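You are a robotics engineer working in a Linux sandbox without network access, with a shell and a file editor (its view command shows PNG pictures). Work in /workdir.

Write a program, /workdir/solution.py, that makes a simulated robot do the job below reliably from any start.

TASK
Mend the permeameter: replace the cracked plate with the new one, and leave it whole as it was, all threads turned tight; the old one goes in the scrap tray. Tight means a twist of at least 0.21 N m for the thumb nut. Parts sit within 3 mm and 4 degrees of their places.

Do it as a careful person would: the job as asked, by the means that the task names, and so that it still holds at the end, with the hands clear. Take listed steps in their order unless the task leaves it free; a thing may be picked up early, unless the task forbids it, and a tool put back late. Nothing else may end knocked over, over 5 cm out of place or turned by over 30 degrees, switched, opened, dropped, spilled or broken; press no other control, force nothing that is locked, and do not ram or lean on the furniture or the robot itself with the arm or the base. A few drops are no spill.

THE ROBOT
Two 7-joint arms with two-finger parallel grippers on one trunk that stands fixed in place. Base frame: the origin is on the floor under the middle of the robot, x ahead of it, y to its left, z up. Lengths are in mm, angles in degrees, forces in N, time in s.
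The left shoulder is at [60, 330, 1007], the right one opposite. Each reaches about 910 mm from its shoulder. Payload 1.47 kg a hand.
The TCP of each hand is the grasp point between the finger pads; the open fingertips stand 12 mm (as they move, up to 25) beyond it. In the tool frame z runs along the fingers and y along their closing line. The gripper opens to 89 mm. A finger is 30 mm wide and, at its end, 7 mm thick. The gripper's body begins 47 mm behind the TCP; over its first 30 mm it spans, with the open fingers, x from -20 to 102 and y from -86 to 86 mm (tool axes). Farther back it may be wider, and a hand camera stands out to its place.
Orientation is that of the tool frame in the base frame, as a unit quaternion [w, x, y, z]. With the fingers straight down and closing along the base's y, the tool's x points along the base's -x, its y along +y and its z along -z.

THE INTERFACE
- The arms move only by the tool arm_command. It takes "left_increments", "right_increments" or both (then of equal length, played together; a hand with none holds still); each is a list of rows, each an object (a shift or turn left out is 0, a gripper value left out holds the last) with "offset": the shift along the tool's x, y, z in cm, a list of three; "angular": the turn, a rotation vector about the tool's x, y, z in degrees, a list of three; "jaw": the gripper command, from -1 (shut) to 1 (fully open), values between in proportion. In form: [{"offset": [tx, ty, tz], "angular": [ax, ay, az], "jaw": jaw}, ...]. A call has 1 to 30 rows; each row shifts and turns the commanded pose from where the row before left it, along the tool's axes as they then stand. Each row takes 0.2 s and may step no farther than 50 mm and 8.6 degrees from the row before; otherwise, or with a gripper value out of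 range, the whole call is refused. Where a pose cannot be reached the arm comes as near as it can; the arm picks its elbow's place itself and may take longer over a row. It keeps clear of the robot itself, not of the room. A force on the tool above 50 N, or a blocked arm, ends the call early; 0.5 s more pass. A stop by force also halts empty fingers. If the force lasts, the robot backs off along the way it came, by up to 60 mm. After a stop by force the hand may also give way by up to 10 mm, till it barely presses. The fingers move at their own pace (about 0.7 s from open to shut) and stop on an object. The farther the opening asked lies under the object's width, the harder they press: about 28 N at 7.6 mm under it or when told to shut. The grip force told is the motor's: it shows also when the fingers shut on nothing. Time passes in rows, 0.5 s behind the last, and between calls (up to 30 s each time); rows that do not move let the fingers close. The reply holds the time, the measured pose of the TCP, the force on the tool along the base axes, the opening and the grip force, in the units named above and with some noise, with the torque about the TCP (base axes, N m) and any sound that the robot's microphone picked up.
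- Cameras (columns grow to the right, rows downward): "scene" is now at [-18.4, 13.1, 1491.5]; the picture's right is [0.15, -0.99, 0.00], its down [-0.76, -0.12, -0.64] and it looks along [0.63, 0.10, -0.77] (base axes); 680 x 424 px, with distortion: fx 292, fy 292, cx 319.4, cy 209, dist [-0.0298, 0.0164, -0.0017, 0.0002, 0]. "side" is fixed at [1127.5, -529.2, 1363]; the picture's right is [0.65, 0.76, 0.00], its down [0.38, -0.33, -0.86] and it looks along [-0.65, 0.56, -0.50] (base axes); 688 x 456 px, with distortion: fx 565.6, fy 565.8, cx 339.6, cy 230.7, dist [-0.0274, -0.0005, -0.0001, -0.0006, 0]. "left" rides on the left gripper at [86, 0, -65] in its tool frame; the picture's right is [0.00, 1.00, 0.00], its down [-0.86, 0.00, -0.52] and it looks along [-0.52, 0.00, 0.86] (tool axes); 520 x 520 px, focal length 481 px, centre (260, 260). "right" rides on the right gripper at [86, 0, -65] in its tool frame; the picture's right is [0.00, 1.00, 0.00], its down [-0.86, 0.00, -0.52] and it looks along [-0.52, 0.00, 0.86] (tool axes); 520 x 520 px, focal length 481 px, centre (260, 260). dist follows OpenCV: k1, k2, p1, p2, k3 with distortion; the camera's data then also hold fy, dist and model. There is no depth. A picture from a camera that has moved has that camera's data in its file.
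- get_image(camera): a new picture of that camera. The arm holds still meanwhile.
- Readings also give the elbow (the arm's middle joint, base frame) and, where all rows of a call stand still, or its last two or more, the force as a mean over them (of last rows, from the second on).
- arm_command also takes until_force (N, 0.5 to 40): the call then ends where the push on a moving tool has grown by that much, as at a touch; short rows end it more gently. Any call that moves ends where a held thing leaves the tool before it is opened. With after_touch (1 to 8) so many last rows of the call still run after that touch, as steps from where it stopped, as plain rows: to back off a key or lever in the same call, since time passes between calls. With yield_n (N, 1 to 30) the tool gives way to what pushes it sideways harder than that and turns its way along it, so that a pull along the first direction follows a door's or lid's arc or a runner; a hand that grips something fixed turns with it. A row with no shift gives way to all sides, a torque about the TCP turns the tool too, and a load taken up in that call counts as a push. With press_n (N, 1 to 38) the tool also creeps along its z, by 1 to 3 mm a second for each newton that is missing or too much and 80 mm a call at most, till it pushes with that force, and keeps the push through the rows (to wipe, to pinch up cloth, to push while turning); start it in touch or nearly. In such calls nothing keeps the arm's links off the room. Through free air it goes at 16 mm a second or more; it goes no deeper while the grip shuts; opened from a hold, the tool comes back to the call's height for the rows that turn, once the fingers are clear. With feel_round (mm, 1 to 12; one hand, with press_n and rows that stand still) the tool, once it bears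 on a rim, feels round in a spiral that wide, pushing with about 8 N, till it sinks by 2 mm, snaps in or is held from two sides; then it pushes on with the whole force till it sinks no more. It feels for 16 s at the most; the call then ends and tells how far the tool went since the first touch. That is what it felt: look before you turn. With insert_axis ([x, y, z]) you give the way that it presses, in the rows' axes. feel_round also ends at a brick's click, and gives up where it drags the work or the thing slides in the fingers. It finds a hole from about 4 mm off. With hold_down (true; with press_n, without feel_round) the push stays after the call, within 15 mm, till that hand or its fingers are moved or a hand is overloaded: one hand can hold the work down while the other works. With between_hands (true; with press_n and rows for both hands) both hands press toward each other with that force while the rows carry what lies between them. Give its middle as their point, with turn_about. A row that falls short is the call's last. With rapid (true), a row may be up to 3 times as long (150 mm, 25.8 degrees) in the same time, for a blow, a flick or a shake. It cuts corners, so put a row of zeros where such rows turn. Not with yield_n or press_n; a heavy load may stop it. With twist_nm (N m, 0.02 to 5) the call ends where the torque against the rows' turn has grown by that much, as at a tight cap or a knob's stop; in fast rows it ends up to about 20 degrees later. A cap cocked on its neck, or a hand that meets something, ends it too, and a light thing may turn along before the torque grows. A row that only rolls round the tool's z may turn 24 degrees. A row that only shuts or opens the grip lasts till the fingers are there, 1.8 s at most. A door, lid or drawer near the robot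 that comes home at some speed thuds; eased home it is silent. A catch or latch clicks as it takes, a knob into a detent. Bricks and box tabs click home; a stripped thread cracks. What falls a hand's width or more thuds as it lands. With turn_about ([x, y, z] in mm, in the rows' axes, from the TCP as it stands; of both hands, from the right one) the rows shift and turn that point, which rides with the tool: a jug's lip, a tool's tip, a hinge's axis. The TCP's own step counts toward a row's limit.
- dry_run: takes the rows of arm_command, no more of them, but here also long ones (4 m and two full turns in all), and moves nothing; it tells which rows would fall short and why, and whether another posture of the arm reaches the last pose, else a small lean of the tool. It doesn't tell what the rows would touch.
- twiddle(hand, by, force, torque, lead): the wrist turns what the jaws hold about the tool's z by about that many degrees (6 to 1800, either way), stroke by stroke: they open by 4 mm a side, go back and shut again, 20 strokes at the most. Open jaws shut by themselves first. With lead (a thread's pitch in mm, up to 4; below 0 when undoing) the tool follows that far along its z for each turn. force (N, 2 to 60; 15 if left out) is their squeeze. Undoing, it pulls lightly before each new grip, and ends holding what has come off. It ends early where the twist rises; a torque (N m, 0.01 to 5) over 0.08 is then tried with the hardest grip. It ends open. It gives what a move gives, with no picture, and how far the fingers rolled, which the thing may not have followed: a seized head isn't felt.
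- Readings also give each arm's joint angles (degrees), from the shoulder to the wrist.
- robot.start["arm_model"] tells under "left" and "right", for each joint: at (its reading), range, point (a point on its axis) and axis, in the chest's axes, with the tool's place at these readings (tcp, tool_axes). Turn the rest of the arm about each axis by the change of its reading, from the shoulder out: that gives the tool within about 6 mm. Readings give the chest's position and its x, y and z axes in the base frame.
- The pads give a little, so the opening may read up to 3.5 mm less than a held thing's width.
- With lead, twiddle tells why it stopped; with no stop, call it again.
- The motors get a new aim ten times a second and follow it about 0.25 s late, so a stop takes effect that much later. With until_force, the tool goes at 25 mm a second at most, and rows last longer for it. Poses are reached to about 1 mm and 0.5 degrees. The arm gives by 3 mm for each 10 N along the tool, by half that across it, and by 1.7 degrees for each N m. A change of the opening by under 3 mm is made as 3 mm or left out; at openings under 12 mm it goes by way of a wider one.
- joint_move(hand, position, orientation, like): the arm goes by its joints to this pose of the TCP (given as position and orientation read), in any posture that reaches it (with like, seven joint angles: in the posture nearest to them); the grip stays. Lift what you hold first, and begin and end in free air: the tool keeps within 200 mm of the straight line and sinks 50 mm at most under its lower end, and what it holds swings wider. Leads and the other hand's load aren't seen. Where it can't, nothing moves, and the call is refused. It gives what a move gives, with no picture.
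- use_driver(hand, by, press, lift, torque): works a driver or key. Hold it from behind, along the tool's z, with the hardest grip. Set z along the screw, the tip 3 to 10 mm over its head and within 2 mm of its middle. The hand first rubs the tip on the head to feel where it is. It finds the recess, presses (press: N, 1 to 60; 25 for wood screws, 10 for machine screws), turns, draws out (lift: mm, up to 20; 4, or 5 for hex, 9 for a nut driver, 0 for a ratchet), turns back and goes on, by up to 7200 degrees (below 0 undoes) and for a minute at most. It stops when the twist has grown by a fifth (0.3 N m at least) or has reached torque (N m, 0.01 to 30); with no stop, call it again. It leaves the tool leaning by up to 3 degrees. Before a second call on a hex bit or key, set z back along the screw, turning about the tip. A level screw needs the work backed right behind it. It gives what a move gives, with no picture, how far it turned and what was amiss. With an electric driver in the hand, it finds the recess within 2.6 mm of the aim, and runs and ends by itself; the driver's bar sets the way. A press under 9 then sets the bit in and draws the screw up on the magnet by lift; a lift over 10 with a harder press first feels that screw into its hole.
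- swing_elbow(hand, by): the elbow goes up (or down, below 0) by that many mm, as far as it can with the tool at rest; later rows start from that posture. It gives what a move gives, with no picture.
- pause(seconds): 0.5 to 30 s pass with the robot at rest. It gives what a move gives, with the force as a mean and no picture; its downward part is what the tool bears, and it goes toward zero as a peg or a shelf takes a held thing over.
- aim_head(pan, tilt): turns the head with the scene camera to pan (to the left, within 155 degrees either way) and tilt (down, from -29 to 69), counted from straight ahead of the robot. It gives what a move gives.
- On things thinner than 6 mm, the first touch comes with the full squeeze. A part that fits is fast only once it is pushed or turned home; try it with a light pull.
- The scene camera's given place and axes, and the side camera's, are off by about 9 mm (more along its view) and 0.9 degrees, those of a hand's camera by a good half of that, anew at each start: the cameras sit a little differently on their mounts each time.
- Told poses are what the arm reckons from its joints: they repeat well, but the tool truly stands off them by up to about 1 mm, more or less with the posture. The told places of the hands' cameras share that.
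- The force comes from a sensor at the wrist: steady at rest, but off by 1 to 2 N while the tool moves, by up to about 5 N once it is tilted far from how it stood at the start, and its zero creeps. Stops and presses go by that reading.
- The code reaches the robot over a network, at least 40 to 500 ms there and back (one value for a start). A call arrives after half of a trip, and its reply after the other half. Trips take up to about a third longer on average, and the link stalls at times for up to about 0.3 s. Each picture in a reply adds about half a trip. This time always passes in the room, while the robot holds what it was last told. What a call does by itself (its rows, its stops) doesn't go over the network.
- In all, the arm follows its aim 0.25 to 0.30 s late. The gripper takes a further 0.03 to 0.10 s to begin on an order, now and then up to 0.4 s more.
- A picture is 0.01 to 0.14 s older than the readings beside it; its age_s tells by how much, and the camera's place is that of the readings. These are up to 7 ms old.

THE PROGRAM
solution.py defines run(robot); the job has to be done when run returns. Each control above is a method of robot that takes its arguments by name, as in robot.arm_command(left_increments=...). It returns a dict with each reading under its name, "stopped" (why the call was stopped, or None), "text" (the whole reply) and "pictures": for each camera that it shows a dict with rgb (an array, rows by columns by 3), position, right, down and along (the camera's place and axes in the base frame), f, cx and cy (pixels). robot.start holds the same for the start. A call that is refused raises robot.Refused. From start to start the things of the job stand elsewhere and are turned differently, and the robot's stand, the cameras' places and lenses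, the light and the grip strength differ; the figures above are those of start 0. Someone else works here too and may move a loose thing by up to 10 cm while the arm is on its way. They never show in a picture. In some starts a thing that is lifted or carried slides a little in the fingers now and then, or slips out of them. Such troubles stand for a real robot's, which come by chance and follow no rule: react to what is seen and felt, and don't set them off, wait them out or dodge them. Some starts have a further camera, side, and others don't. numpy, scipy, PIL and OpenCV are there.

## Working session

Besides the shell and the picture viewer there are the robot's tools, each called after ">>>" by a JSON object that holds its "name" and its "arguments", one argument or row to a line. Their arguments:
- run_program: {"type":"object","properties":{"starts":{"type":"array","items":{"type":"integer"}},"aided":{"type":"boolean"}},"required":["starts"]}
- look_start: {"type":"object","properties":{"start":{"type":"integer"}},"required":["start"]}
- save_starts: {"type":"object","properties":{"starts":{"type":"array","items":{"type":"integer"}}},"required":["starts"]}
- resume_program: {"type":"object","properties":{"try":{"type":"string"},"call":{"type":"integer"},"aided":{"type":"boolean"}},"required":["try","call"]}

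Start 0 reads:
clock: 0.0
left_position: [359.4, 155.3, 1126.6]
left_orientation: [-0.001, 0.0, 1.0, 0.0]
left_wrist_force: [-0.1, 0.1, 0.0]
left_moment: [-0.02, -0.01, 0.0]
left_grip_width: 88.8
left_gripper_force: 0.1
left_joint angles: [60.5, -26.6, -22.0, 113.8, -9.6, 91.1, -139.5]
left_elbow: [34.1, 416.1, 1290.9]
right_position: [429.1, -172.8, 1044.7]
right_orientation: [0.0, 0.002, 1.0, 0.0]
right_wrist_force: [0.1, 0.0, -0.1]
right_moment: [0.0, 0.01, 0.0]
right_grip_width: 88.8
right_gripper_force: 0.0
right_joint angles: [84.3, -26.1, -50.3, 119.0, -20.2, 79.1, -138.7]
right_elbow: [90.1, -432.1, 1285.1]
chest position: [-0.2, 0.1, 1007.1]
chest axes: [[1.0, -0.0002, 0.0], [0.0002, 1.0, 0.0], [0.0, 0.0, 1.0]]
head pan, tilt: [8.9, 50.5]
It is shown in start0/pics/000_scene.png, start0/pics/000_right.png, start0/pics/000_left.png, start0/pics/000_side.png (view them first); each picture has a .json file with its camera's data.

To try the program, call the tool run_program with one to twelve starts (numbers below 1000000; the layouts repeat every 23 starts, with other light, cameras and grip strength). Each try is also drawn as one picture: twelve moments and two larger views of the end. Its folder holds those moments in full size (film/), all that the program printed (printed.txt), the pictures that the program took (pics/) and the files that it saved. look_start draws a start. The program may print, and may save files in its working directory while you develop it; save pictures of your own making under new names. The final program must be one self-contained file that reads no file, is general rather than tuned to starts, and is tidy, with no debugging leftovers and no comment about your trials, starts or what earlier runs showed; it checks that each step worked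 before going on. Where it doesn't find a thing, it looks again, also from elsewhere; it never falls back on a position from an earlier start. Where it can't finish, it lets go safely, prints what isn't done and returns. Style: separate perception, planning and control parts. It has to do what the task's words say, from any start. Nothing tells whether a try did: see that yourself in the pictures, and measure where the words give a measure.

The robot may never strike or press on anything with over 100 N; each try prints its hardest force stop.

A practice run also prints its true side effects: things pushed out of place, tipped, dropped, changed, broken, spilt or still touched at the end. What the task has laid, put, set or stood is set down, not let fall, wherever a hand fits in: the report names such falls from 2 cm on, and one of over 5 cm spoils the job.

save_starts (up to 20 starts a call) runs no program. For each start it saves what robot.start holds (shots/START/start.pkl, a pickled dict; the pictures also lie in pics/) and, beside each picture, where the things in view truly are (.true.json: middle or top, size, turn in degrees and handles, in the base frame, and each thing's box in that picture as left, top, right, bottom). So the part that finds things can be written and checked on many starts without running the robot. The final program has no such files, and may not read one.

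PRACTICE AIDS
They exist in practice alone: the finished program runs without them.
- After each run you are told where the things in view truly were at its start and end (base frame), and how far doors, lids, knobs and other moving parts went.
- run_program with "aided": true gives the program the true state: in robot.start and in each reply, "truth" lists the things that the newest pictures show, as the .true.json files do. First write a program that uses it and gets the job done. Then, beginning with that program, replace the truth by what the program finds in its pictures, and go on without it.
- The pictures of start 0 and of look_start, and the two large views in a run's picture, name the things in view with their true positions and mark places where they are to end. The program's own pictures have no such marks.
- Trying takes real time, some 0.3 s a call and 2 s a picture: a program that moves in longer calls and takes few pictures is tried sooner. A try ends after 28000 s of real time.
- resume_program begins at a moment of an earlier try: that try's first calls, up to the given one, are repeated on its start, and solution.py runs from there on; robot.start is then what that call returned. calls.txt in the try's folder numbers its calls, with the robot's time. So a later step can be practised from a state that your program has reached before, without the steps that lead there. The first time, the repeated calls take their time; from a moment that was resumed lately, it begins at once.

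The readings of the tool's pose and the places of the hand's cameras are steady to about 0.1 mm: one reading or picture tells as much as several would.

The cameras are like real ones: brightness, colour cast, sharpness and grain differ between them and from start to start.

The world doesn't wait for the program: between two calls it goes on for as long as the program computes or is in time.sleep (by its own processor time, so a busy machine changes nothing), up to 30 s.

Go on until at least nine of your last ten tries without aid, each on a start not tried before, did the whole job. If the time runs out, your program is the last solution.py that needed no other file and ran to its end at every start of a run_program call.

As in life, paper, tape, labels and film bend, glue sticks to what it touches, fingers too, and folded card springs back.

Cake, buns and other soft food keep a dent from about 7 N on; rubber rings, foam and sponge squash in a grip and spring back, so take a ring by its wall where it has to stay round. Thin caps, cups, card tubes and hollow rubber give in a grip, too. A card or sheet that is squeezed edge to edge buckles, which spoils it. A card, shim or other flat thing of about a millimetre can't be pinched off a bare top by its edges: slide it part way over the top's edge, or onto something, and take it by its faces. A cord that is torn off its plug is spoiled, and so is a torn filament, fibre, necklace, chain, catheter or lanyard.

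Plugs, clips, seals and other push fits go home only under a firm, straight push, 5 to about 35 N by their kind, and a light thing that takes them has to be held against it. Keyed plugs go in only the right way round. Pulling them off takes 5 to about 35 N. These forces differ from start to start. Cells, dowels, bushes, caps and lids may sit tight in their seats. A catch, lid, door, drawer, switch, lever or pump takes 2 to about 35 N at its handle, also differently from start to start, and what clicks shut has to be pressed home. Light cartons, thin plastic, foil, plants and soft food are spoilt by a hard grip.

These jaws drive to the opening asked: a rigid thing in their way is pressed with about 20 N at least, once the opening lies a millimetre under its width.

```bash
cd /workdir; ls -laR . | head -50; cat start0/pics/*.json; nproc; free -g; python3 -V; pip list 2>/dev/null
```

```text
.:
total 16
drwxr-xr-x  4 agent agent 4096 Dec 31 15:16 .
drwxr-xr-x 22 root  root  4096 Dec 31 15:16 ..
drwxr-xr-x  2 agent agent 4096 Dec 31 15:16 pics
drwxr-xr-x  3 agent agent 4096 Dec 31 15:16 start0

./pics:
total 8
drwxr-xr-x 2 agent agent 4096 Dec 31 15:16 .
drwxr-xr-x 4 agent agent 4096 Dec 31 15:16 ..

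./start0:
total 12
drwxr-xr-x 3 agent agent 4096 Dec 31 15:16 .
drwxr-xr-x 4 agent agent 4096 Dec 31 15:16 ..
drwxr-xr-x 2 agent agent 4096 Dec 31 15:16 pics

./start0/pics:
total 1440
drwxr-xr-x 2 agent agent   4096 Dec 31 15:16 .
drwxr-xr-x 3 agent agent   4096 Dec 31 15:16 ..
-rw-r--r-- 1 agent agent    193 Jan  1  1970 000_left.json
-rw-r--r-- 1 agent agent 327940 Jan  1  1970 000_left.png
-rw-r--r-- 1 agent agent    196 Jan  1  1970 000_right.json
-rw-r--r-- 1 agent agent 275554 Jan  1  1970 000_right.png
-rw-r--r-- 1 agent agent    271 Jan  1  1970 000_scene.json
-rw-r--r-- 1 agent agent 360239 Jan  1  1970 000_scene.png
-rw-r--r-- 1 agent agent    278 Jan  1  1970 000_side.json
-rw-r--r-- 1 agent agent 475470 Jan  1  1970 000_side.png
{"position": [274.2, 154.9, 1191.9], "right": [0.0007, 1.0, -0.0006], "down": [0.8554, -0.0003, 0.518], "along": [0.518, -0.0008, -0.8554], "f": 480.8, "cx": 260.0, "cy": 260.0, "age_s": 0.102}{"position": [343.2, -172.6, 1109.3], "right": [0.0048, 1.0, -0.0005], "down": [0.8549, -0.0038, 0.5189], "along": [0.5189, -0.0029, -0.8549], "f": 480.8, "cx": 260.0, "cy": 260.0, "age_s": 0.102}{"position": [-18.4, 13.1, 1491.5], "right": [0.1545, -0.988, 0.0], "down": [-0.7627, -0.1193, -0.6357], "along": [0.628, 0.0982, -0.772], "f": 292.0, "cx": 319.4, "cy": 209.0, "fy": 292.0, "dist": [-0.0298, 0.0164, -0.0017, 0.0002, 0], "model": "radial", "age_s": 0.099}{"position": [1127.5, -529.2, 1363.0], "right": [0.6532, 0.7572, 0.0], "down": [0.3811, -0.3287, -0.8641], "along": [-0.6543, 0.5644, -0.5033], "f": 565.6, "cx": 339.6, "cy": 230.7, "fy": 565.8, "dist": [-0.0274, -0.0005, -0.0001, -0.0006, 0], "model": "radial", "age_s": 0.084}2
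               total        used        free      shared  buff/cache   available
Mem:               3           0           3           0           0           3
Swap:              0           0           0
Python 3.13.15
```

View /workdir/start0/pics/000_scene.png

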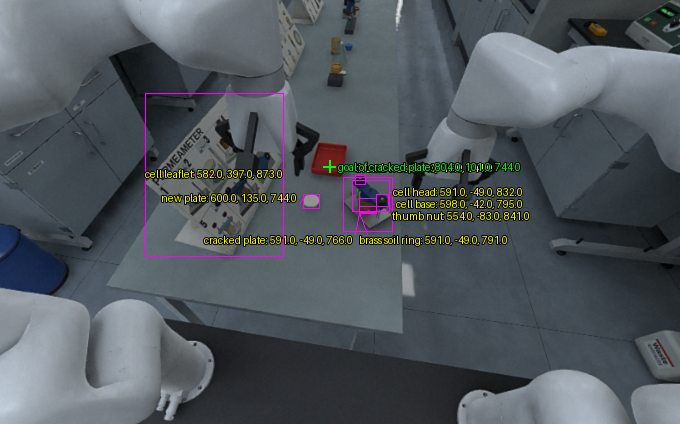

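View /workdir/start0/pics/000_right.png

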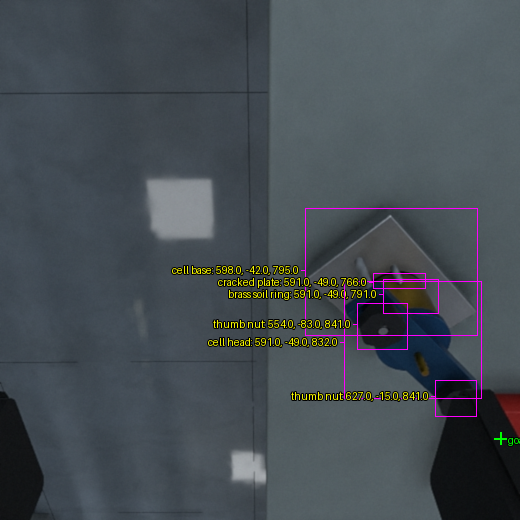

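View /workdir/start0/pics/000_left.png

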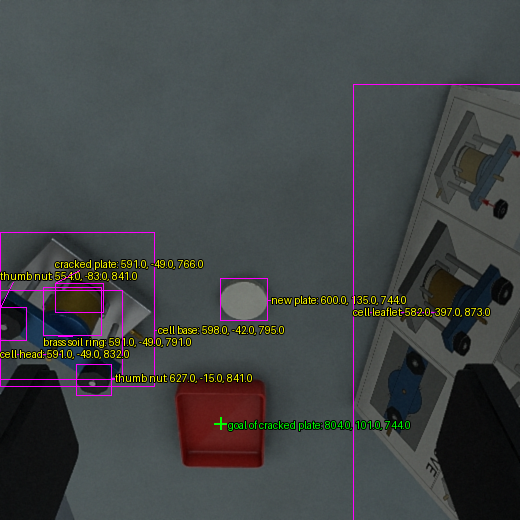

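View /workdir/start0/pics/000_side.png

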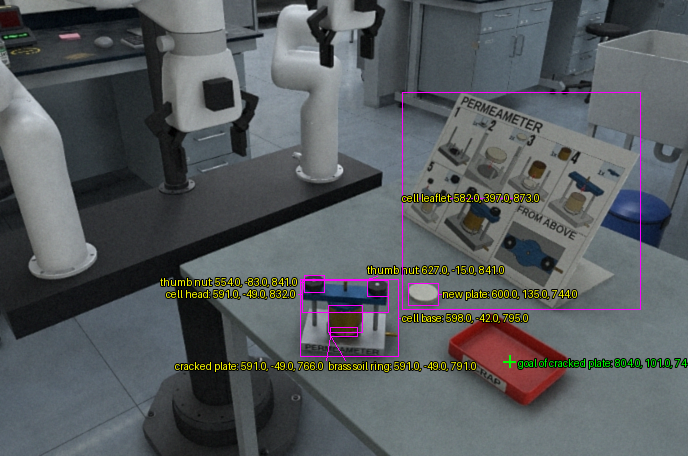

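>>> {"name": "save_starts", "arguments": {
  "starts": [0,1,2,3,4,5,6,7,8,9,10,11,12,13,14,15,16,17,18,19]
}}

```text
shots/0: start.pkl, pics/000_scene.true.json, pics/000_right.true.json, pics/000_left.true.json, pics/000_side.true.json
shots/1: start.pkl, pics/000_scene.true.json, pics/000_right.true.json, pics/000_left.true.json, pics/000_side.true.json
shots/2: start.pkl, pics/000_scene.true.json, pics/000_right.true.json, pics/000_left.true.json, pics/000_side.true.json
shots/3: start.pkl, pics/000_scene.true.json, pics/000_right.true.json, pics/000_left.true.json, pics/000_side.true.json
shots/4: start.pkl, pics/000_scene.true.json, pics/000_right.true.json, pics/000_left.true.json, pics/000_side.true.json
shots/5: start.pkl, pics/000_scene.true.json, pics/000_right.true.json, pics/000_left.true.json, pics/000_side.true.json
shots/6: start.pkl, pics/000_scene.true.json, pics/000_right.true.json, pics/000_left.true.json, pics/000_side.true.json
shots/7: start.pkl, pics/000_scene.true.json, pics/000_right.true.json, pics/000_left.true.json, pics/000_side.true.json
shots/8: start.pkl, pics/000_scene.true.json, pics/000_right.true.json, pics/000_left.true.json, pics/000_side.true.json
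shots/9: start.pkl, pics/000_scene.true.json, pics/000_right.true.json, pics/000_left.true.json, pics/000_side.true.json
shots/10: start.pkl, pics/000_scene.true.json, pics/000_right.true.json, pics/000_left.true.json, pics/000_side.true.json
shots/11: start.pkl, pics/000_scene.true.json, pics/000_right.true.json, pics/000_left.true.json, pics/000_side.true.json
shots/12: start.pkl, pics/000_scene.true.json, pics/000_right.true.json, pics/000_left.true.json, pics/000_side.true.json
shots/13: start.pkl, pics/000_scene.true.json, pics/000_right.true.json, pics/000_left.true.json, pics/000_side.true.json
shots/14: start.pkl, pics/000_scene.true.json, pics/000_right.true.json, pics/000_left.true.json, pics/000_side.true.json
shots/15: start.pkl, pics/000_scene.true.json, pics/000_right.true.json, pics/000_left.true.json, pics/000_side.true.json
shots/16: start.pkl, pics/000_scene.true.json, pics/000_right.true.json, pics/000_left.true.json, pics/000_side.true.json
shots/17: start.pkl, pics/000_scene.true.json, pics/000_right.true.json, pics/000_left.true.json, pics/000_side.true.json
shots/18: start.pkl, pics/000_scene.true.json, pics/000_right.true.json, pics/000_left.true.json, pics/000_side.true.json
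shots/19: start.pkl, pics/000_scene.true.json, pics/000_right.true.json, pics/000_left.true.json, pics/000_side.true.json
```

>>> {"name": "save_starts", "arguments": {
  "starts": [20,21,22,23,24,25,26,27,28,29,30,31,32,33,34,35,36,37,38,39]
}}

```text
shots/20: start.pkl, pics/000_scene.true.json, pics/000_right.true.json, pics/000_left.true.json, pics/000_side.true.json
shots/21: start.pkl, pics/000_scene.true.json, pics/000_right.true.json, pics/000_left.true.json, pics/000_side.true.json
shots/22: start.pkl, pics/000_scene.true.json, pics/000_right.true.json, pics/000_left.true.json, pics/000_side.true.json
shots/23: start.pkl, pics/000_scene.true.json, pics/000_right.true.json, pics/000_left.true.json, pics/000_side.true.json
shots/24: start.pkl, pics/000_scene.true.json, pics/000_right.true.json, pics/000_left.true.json, pics/000_side.true.json
shots/25: start.pkl, pics/000_scene.true.json, pics/000_right.true.json, pics/000_left.true.json, pics/000_side.true.json
shots/26: start.pkl, pics/000_scene.true.json, pics/000_right.true.json, pics/000_left.true.json, pics/000_side.true.json
shots/27: start.pkl, pics/000_scene.true.json, pics/000_right.true.json, pics/000_left.true.json, pics/000_side.true.json
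shots/28: start.pkl, pics/000_scene.true.json, pics/000_right.true.json, pics/000_left.true.json, pics/000_side.true.json
shots/29: start.pkl, pics/000_scene.true.json, pics/000_right.true.json, pics/000_left.true.json, pics/000_side.true.json
shots/30: start.pkl, pics/000_scene.true.json, pics/000_right.true.json, pics/000_left.true.json, pics/000_side.true.json
shots/31: start.pkl, pics/000_scene.true.json, pics/000_right.true.json, pics/000_left.true.json, pics/000_side.true.json
shots/32: start.pkl, pics/000_scene.true.json, pics/000_right.true.json, pics/000_left.true.json, pics/000_side.true.json
shots/33: start.pkl, pics/000_scene.true.json, pics/000_right.true.json, pics/000_left.true.json, pics/000_side.true.json
shots/34: start.pkl, pics/000_scene.true.json, pics/000_right.true.json, pics/000_left.true.json, pics/000_side.true.json
shots/35: start.pkl, pics/000_scene.true.json, pics/000_right.true.json, pics/000_left.true.json, pics/000_side.true.json
shots/36: start.pkl, pics/000_scene.true.json, pics/000_right.true.json, pics/000_left.true.json, pics/000_side.true.json
shots/37: start.pkl, pics/000_scene.true.json, pics/000_right.true.json, pics/000_left.true.json, pics/000_side.true.json
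shots/38: start.pkl, pics/000_scene.true.json, pics/000_right.true.json, pics/000_left.true.json, pics/000_side.true.json
shots/39: start.pkl, pics/000_scene.true.json, pics/000_right.true.json, pics/000_left.true.json, pics/000_side.true.json
```

```bash
cd /workdir; ls shots/0 shots/0/pics; for c in scene left right side; do echo; echo $c; cat shots/0/pics/000_$c.true.json; done; python3 -c "
import pickle
d=pickle.load(open('shots/0/start.pkl','rb'))
for k,v in d.items():
    if k=='pictures':
        for c,p in v.items(): print(c,{a:(b if a!='rgb' else b.shape) for a,b in p.items()})
    else: print(k,':',v)
"
```

```text
shots/0:
pics
start.pkl

shots/0/pics:
000_left.json
000_left.png
000_left.true.json
000_right.json
000_right.png
000_right.true.json
000_scene.json
000_scene.png
000_scene.true.json
000_side.json
000_side.png
000_side.true.json

scene
{"time_s": 0.0, "things": [{"name": "cell base", "centre": [598.0, -42.0, 795.0], "size": [155.0, 90.0, 109.0], "yaw": 43.0, "tilt": 0, "foot_top_z": [740.0, 849.0], "box": [343, 177, 392, 231]}, {"name": "new plate", "centre": [600.0, 135.0, 744.0], "size": [54.0, 54.0, 9.0], "yaw": -49.0, "tilt": 0, "foot_top_z": [740.0, 749.0], "box": [303, 194, 319, 208]}, {"name": "brass soil ring", "centre": [591.0, -49.0, 791.0], "size": [54.0, 54.0, 40.0], "yaw": 43.0, "tilt": 0, "foot_top_z": [771.0, 811.0], "box": [359, 198, 376, 212]}, {"name": "cell head", "centre": [591.0, -49.0, 832.0], "size": [132.0, 58.0, 42.0], "yaw": 43.0, "tilt": 0, "foot_top_z": [811.0, 853.0], "box": [352, 180, 389, 211]}, {"name": "thumb nut", "centre": [554.0, -83.0, 841.0], "size": [32.0, 32.0, 16.0], "yaw": 43.0, "tilt": 0, "foot_top_z": [833.0, 849.0], "box": [376, 194, 388, 206]}, {"name": "thumb nut", "centre": [627.0, -15.0, 841.0], "size":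 [32.0, 32.0, 16.0], "yaw": 43.0, "tilt": 0, "foot_top_z": [833.0, 849.0], "box": [355, 175, 365, 184]}, {"name": "cracked plate", "centre": [591.0, -49.0, 766.0], "size": [54.0, 54.0, 9.0], "yaw": 43.0, "tilt": 0, "foot_top_z": [762.0, 771.0], "box": [359, 206, 376, 213]}, {"name": "scrap", "top": [804.0, 101.0, 744.0], "size": [144.0, 109.0], "yaw": -1.0}, {"name": "cell leaflet", "centre": [582.0, 397.0, 873.0], "size": [420.0, 193.0, 265.0], "yaw": -7.0, "tilt": 0, "foot_top_z": [740.0, 1005.0], "box": [145, 93, 283, 256]}]}
left
{"time_s": 0.0, "things": [{"name": "cell base", "centre": [598.0, -42.0, 795.0], "size": [155.0, 90.0, 109.0], "yaw": 43.0, "tilt": 0, "foot_top_z": [740.0, 849.0], "box": [0, 232, 154, 386]}, {"name": "new plate", "centre": [600.0, 135.0, 744.0], "size": [54.0, 54.0, 9.0], "yaw": -49.0, "tilt": 0, "foot_top_z": [740.0, 749.0], "box": [220, 278, 267, 320]}, {"name": "brass soil ring", "centre": [591.0, -49.0, 791.0], "size": [54.0, 54.0, 40.0], "yaw": 43.0, "tilt": 0, "foot_top_z": [771.0, 811.0], "box": [43, 287, 101, 335]}, {"name": "cell head", "centre": [591.0, -49.0, 832.0], "size": [132.0, 58.0, 42.0], "yaw": 43.0, "tilt": 0, "foot_top_z": [811.0, 853.0], "box": [0, 290, 122, 379]}, {"name": "thumb nut", "centre": [554.0, -83.0, 841.0], "size": [32.0, 32.0, 16.0], "yaw": 43.0, "tilt": 0, "foot_top_z": [833.0, 849.0], "box": [0, 307, 26, 340]}, {"name": "thumb nut", "centre": [627.0, -15.0, 841.0], "size": [32.0, 32.0, 16.0], "yaw": 43.0, "tilt": 0, "foot_top_z": [833.0, 849.0], "box": [76, 364, 111, 395]}, {"name": "cracked plate", "centre": [591.0, -49.0, 766.0], "size": [54.0, 54.0, 9.0], "yaw": 43.0, "tilt": 0, "foot_top_z": [762.0, 771.0], "box": [55, 283, 103, 312]}, {"name": "scrap", "top": [804.0, 101.0, 744.0], "size": [144.0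, 109.0], "yaw": -1.0}, {"name": "cell leaflet", "centre": [582.0, 397.0, 873.0], "size": [420.0, 193.0, 265.0], "yaw": -7.0, "tilt": 0, "foot_top_z": [740.0, 1005.0], "box": [353, 84, 520, 520]}]}
right
{"time_s": 0.0, "things": [{"name": "cell base", "centre": [598.0, -42.0, 795.0], "size": [155.0, 90.0, 109.0], "yaw": 43.0, "tilt": 0, "foot_top_z": [740.0, 849.0], "box": [305, 208, 477, 335]}, {"name": "new plate", "centre": [600.0, 135.0, 744.0], "size": [54.0, 54.0, 9.0], "yaw": -49.0, "tilt": 0, "foot_top_z": [740.0, 749.0]}, {"name": "brass soil ring", "centre": [591.0, -49.0, 791.0], "size": [54.0, 54.0, 40.0], "yaw": 43.0, "tilt": 0, "foot_top_z": [771.0, 811.0], "box": [383, 279, 438, 313]}, {"name": "cell head", "centre": [591.0, -49.0, 832.0], "size": [132.0, 58.0, 42.0], "yaw": 43.0, "tilt": 0, "foot_top_z": [811.0, 853.0], "box": [344, 281, 481, 398]}, {"name": "thumb nut", "centre": [554.0, -83.0, 841.0], "size": [32.0, 32.0, 16.0], "yaw": 43.0, "tilt": 0, "foot_top_z": [833.0, 849.0], "box": [357, 303, 407, 349]}, {"name": "thumb nut", "centre": [627.0, -15.0, 841.0], "size": [32.0, 32.0, 16.0], "yaw": 43.0, "tilt": 0, "foot_top_z": [833.0, 849.0], "box": [435, 380, 476, 416]}, {"name": "cracked plate", "centre": [591.0, -49.0, 766.0], "size": [54.0, 54.0, 9.0], "yaw": 43.0, "tilt": 0, "foot_top_z": [762.0, 771.0], "box": [373, 273, 425, 288]}, {"name": "scrap", "top": [804.0, 101.0, 744.0], "size": [144.0, 109.0], "yaw": -1.0}, {"name": "cell leaflet", "centre": [582.0, 397.0, 873.0], "size": [420.0, 193.0, 265.0], "yaw": -7.0, "tilt": 0, "foot_top_z": [740.0, 1005.0]}]}
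side
{"time_s": 0.0, "things": [{"name": "cell base", "centre": [598.0, -42.0, 795.0], "size": [155.0, 90.0, 109.0], "yaw": 43.0, "tilt": 0, "foot_top_z": [740.0, 849.0], "box": [300, 279, 398, 356]}, {"name": "new plate", "centre": [600.0, 135.0, 744.0], "size": [54.0, 54.0, 9.0], "yaw": -49.0, "tilt": 0, "foot_top_z": [740.0, 749.0], "box": [408, 283, 438, 305]}, {"name": "brass soil ring", "centre": [591.0, -49.0, 791.0], "size": [54.0, 54.0, 40.0], "yaw": 43.0, "tilt": 0, "foot_top_z": [771.0, 811.0], "box": [328, 305, 362, 332]}, {"name": "cell head", "centre": [591.0, -49.0, 832.0], "size": [132.0, 58.0, 42.0], "yaw": 43.0, "tilt": 0, "foot_top_z": [811.0, 853.0], "box": [302, 280, 388, 312]}, {"name": "thumb nut", "centre": [554.0, -83.0, 841.0], "size": [32.0, 32.0, 16.0], "yaw": 43.0, "tilt": 0, "foot_top_z": [833.0, 849.0], "box": [304, 275, 324, 292]}, {"name": "thumb nut", "centre": [627.0, -15.0, 841.0], "size": [32.0, 32.0, 16.0], "yaw": 43.0, "tilt": 0, "foot_top_z": [833.0, 849.0], "box": [367, 279, 388, 296]}, {"name": "cracked plate", "centre": [591.0, -49.0, 766.0], "size": [54.0, 54.0, 9.0], "yaw": 43.0, "tilt": 0, "foot_top_z": [762.0, 771.0], "box": [330, 327, 357, 336]}, {"name": "scrap", "top": [804.0, 101.0, 744.0], "size": [144.0, 109.0], "yaw": -1.0}, {"name": "cell leaflet", "centre": [582.0, 397.0, 873.0], "size": [420.0, 193.0, 265.0], "yaw": -7.0, "tilt": 0, "foot_top_z": [740.0, 1005.0], "box": [402, 92, 640, 309]}]}stopped : None
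text : clock: 0.0
left_position: [359.4, 155.3, 1126.6]
left_orientation: [-0.001, 0.0, 1.0, 0.0]
left_wrist_force: [-0.1, 0.1, 0.0]
left_moment: [-0.02, -0.01, 0.0]
left_grip_width: 88.8
left_gripper_force: 0.1
left_joint angles: [60.5, -26.6, -22.0, 113.8, -9.6, 91.1, -139.5]
left_elbow: [34.1, 416.1, 1290.9]
right_position: [429.1, -172.8, 1044.7]
right_orientation: [0.0, 0.002, 1.0, 0.0]
right_wrist_force: [0.1, 0.0, -0.1]
right_moment: [0.0, 0.01, 0.0]
right_grip_width: 88.8
right_gripper_force: 0.0
right_joint angles: [84.3, -26.1, -50.3, 119.0, -20.2, 79.1, -138.7]
right_elbow: [90.1, -432.1, 1285.1]
chest position: [-0.2, 0.1, 1007.1]
chest axes: [[1.0, -0.0002, 0.0], [0.0002, 1.0, 0.0], [0.0, 0.0, 1.0]]
head pan, tilt: [8.9, 50.5]
clock : 0.0
left_position : [359.4, 155.3, 1126.6]
left_orientation : [-0.001, 0.0, 1.0, 0.0]
left_wrist_force : [-0.1, 0.1, 0.0]
left_moment : [-0.02, -0.01, 0.0]
left_grip_width : 88.8
left_gripper_force : 0.1
left_joint angles : [60.5, -26.6, -22.0, 113.8, -9.6, 91.1, -139.5]
left_elbow : [34.1, 416.1, 1290.9]
right_position : [429.1, -172.8, 1044.7]
right_orientation : [0.0, 0.002, 1.0, 0.0]
right_wrist_force : [0.1, 0.0, -0.1]
right_moment : [0.0, 0.01, 0.0]
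right_grip_width : 88.8
right_gripper_force : 0.0
right_joint angles : [84.3, -26.1, -50.3, 119.0, -20.2, 79.1, -138.7]
right_elbow : [90.1, -432.1, 1285.1]
chest position : [-0.2, 0.1, 1007.1]
chest axes : [[1.0, -0.0002, 0.0], [0.0002, 1.0, 0.0], [0.0, 0.0, 1.0]]
head pan, tilt : [8.9, 50.5]
scene {'position': array([ -18.4,   13.1, 1491.5]), 'right': array([ 0.1545, -0.988 ,  0.    ]), 'down': array([-0.7627, -0.1193, -0.6357]), 'along': array([ 0.628 ,  0.0982, -0.772 ]), 'f': 292.0, 'cx': 319.4, 'cy': 209.0, 'fy': 292.0, 'dist': array([-0.0298,  0.0164, -0.0017,  0.0002,  0.    ]), 'model': 'radial', 'age_s': 0.099, 'rgb': (424, 680, 3)}
right {'position': array([ 343.2, -172.6, 1109.3]), 'right': array([ 4.8e-03,  1.0e+00, -5.0e-04]), 'down': array([ 0.8549, -0.0038,  0.5189]), 'along': array([ 0.5189, -0.0029, -0.8549]), 'f': 480.8, 'cx': 260.0, 'cy': 260.0, 'age_s': 0.102, 'rgb': (520, 520, 3)}
left {'position': array([ 274.2,  154.9, 1191.9]), 'right': array([ 7.e-04,  1.e+00, -6.e-04]), 'down': array([ 8.554e-01, -3.000e-04,  5.180e-01]), 'along': array([ 5.180e-01, -8.000e-04, -8.554e-01]), 'f': 480.8, 'cx': 260.0, 'cy': 260.0, 'age_s': 0.102, 'rgb': (520, 520, 3)}
side {'position': array([1127.5, -529.2, 1363. ]), 'right': array([0.6532, 0.7572, 0.    ]), 'down': array([ 0.3811, -0.3287, -0.8641]), 'along': array([-0.6543,  0.5644, -0.5033]), 'f': 565.6, 'cx': 339.6, 'cy': 230.7, 'fy': 565.8, 'dist': array([-0.0274, -0.0005, -0.0001, -0.0006,  0.    ]), 'model': 'radial', 'age_s': 0.084, 'rgb': (456, 688, 3)}
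arm_model : {'left': {'at': [60.52, -26.63, -22.01, 113.85, -9.63, 91.11, -139.52], 'range': [[-175.0, 175.0], [-116.0, 118.0], [-175.0, 175.0], [-3.0, 181.0], [-175.0, 175.0], [-95.0, 178.0], [-175.0, 175.0]], 'point': [[60.0, 330.0, 0.0], [60.0, 330.0, 0.0], [-4.6, 444.3, 261.9], [33.9, 416.1, 283.7], [301.8, 204.7, 366.5], [301.8, 204.7, 366.5], [359.5, 155.4, 269.4]], 'axis': [[0.0, 0.0, -1.0], [0.8705, 0.4921, 0.0], [0.2205, -0.3901, -0.894], [0.6422, 0.7479, -0.168], [-0.7607, 0.6489, -0.0186], [0.649, 0.7608, -0.0007], [0.001, 0.0001, 1.0]], 'slides': [False, False, False, False, False, False, False], 'tcp': [359.4, 155.4, 119.6], 'tool_axes': [[-1.0, -0.0002, 0.001], [-0.0002, 1.0, -0.0001], [-0.001, -0.0001, -1.0]]}, 'right': {'at': [84.3, -26.1, -50.27, 118.98, -20.15, 79.1, -138.71], 'range': [[-175.0, 175.0], [-116.0, 118.0], [-175.0, 175.0], [-3.0, 181.0], [-175.0, 175.0], [-95.0, 178.0], [-175.0, 175.0]], 'point': [[60.0, -330.0, 0.0], [60.0, -330.0, 0.0], [47.2, -458.3, 263.1], [90.4, -432.3, 277.9], [371.9, -222.5, 284.5], [371.9, -222.5, 284.5], [429.2, -172.6, 187.5]], 'axis': [[0.0, 0.0, 1.0], [-0.9951, 0.0993, 0.0], [-0.0437, -0.4378, 0.898], [-0.5675, 0.7507, 0.3384], [0.7404, 0.645, -0.1892], [-0.6568, 0.754, 0.0001], [-0.0002, 0.0, -1.0]], 'slides': [False, False, False, False, False, False, False], 'tcp': [429.2, -172.6, 37.7], 'tool_axes': [[-1.0, 0.004, 0.0002], [0.0041, 1.0, 0.0], [-0.0002, 0.0, -1.0]]}}
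```

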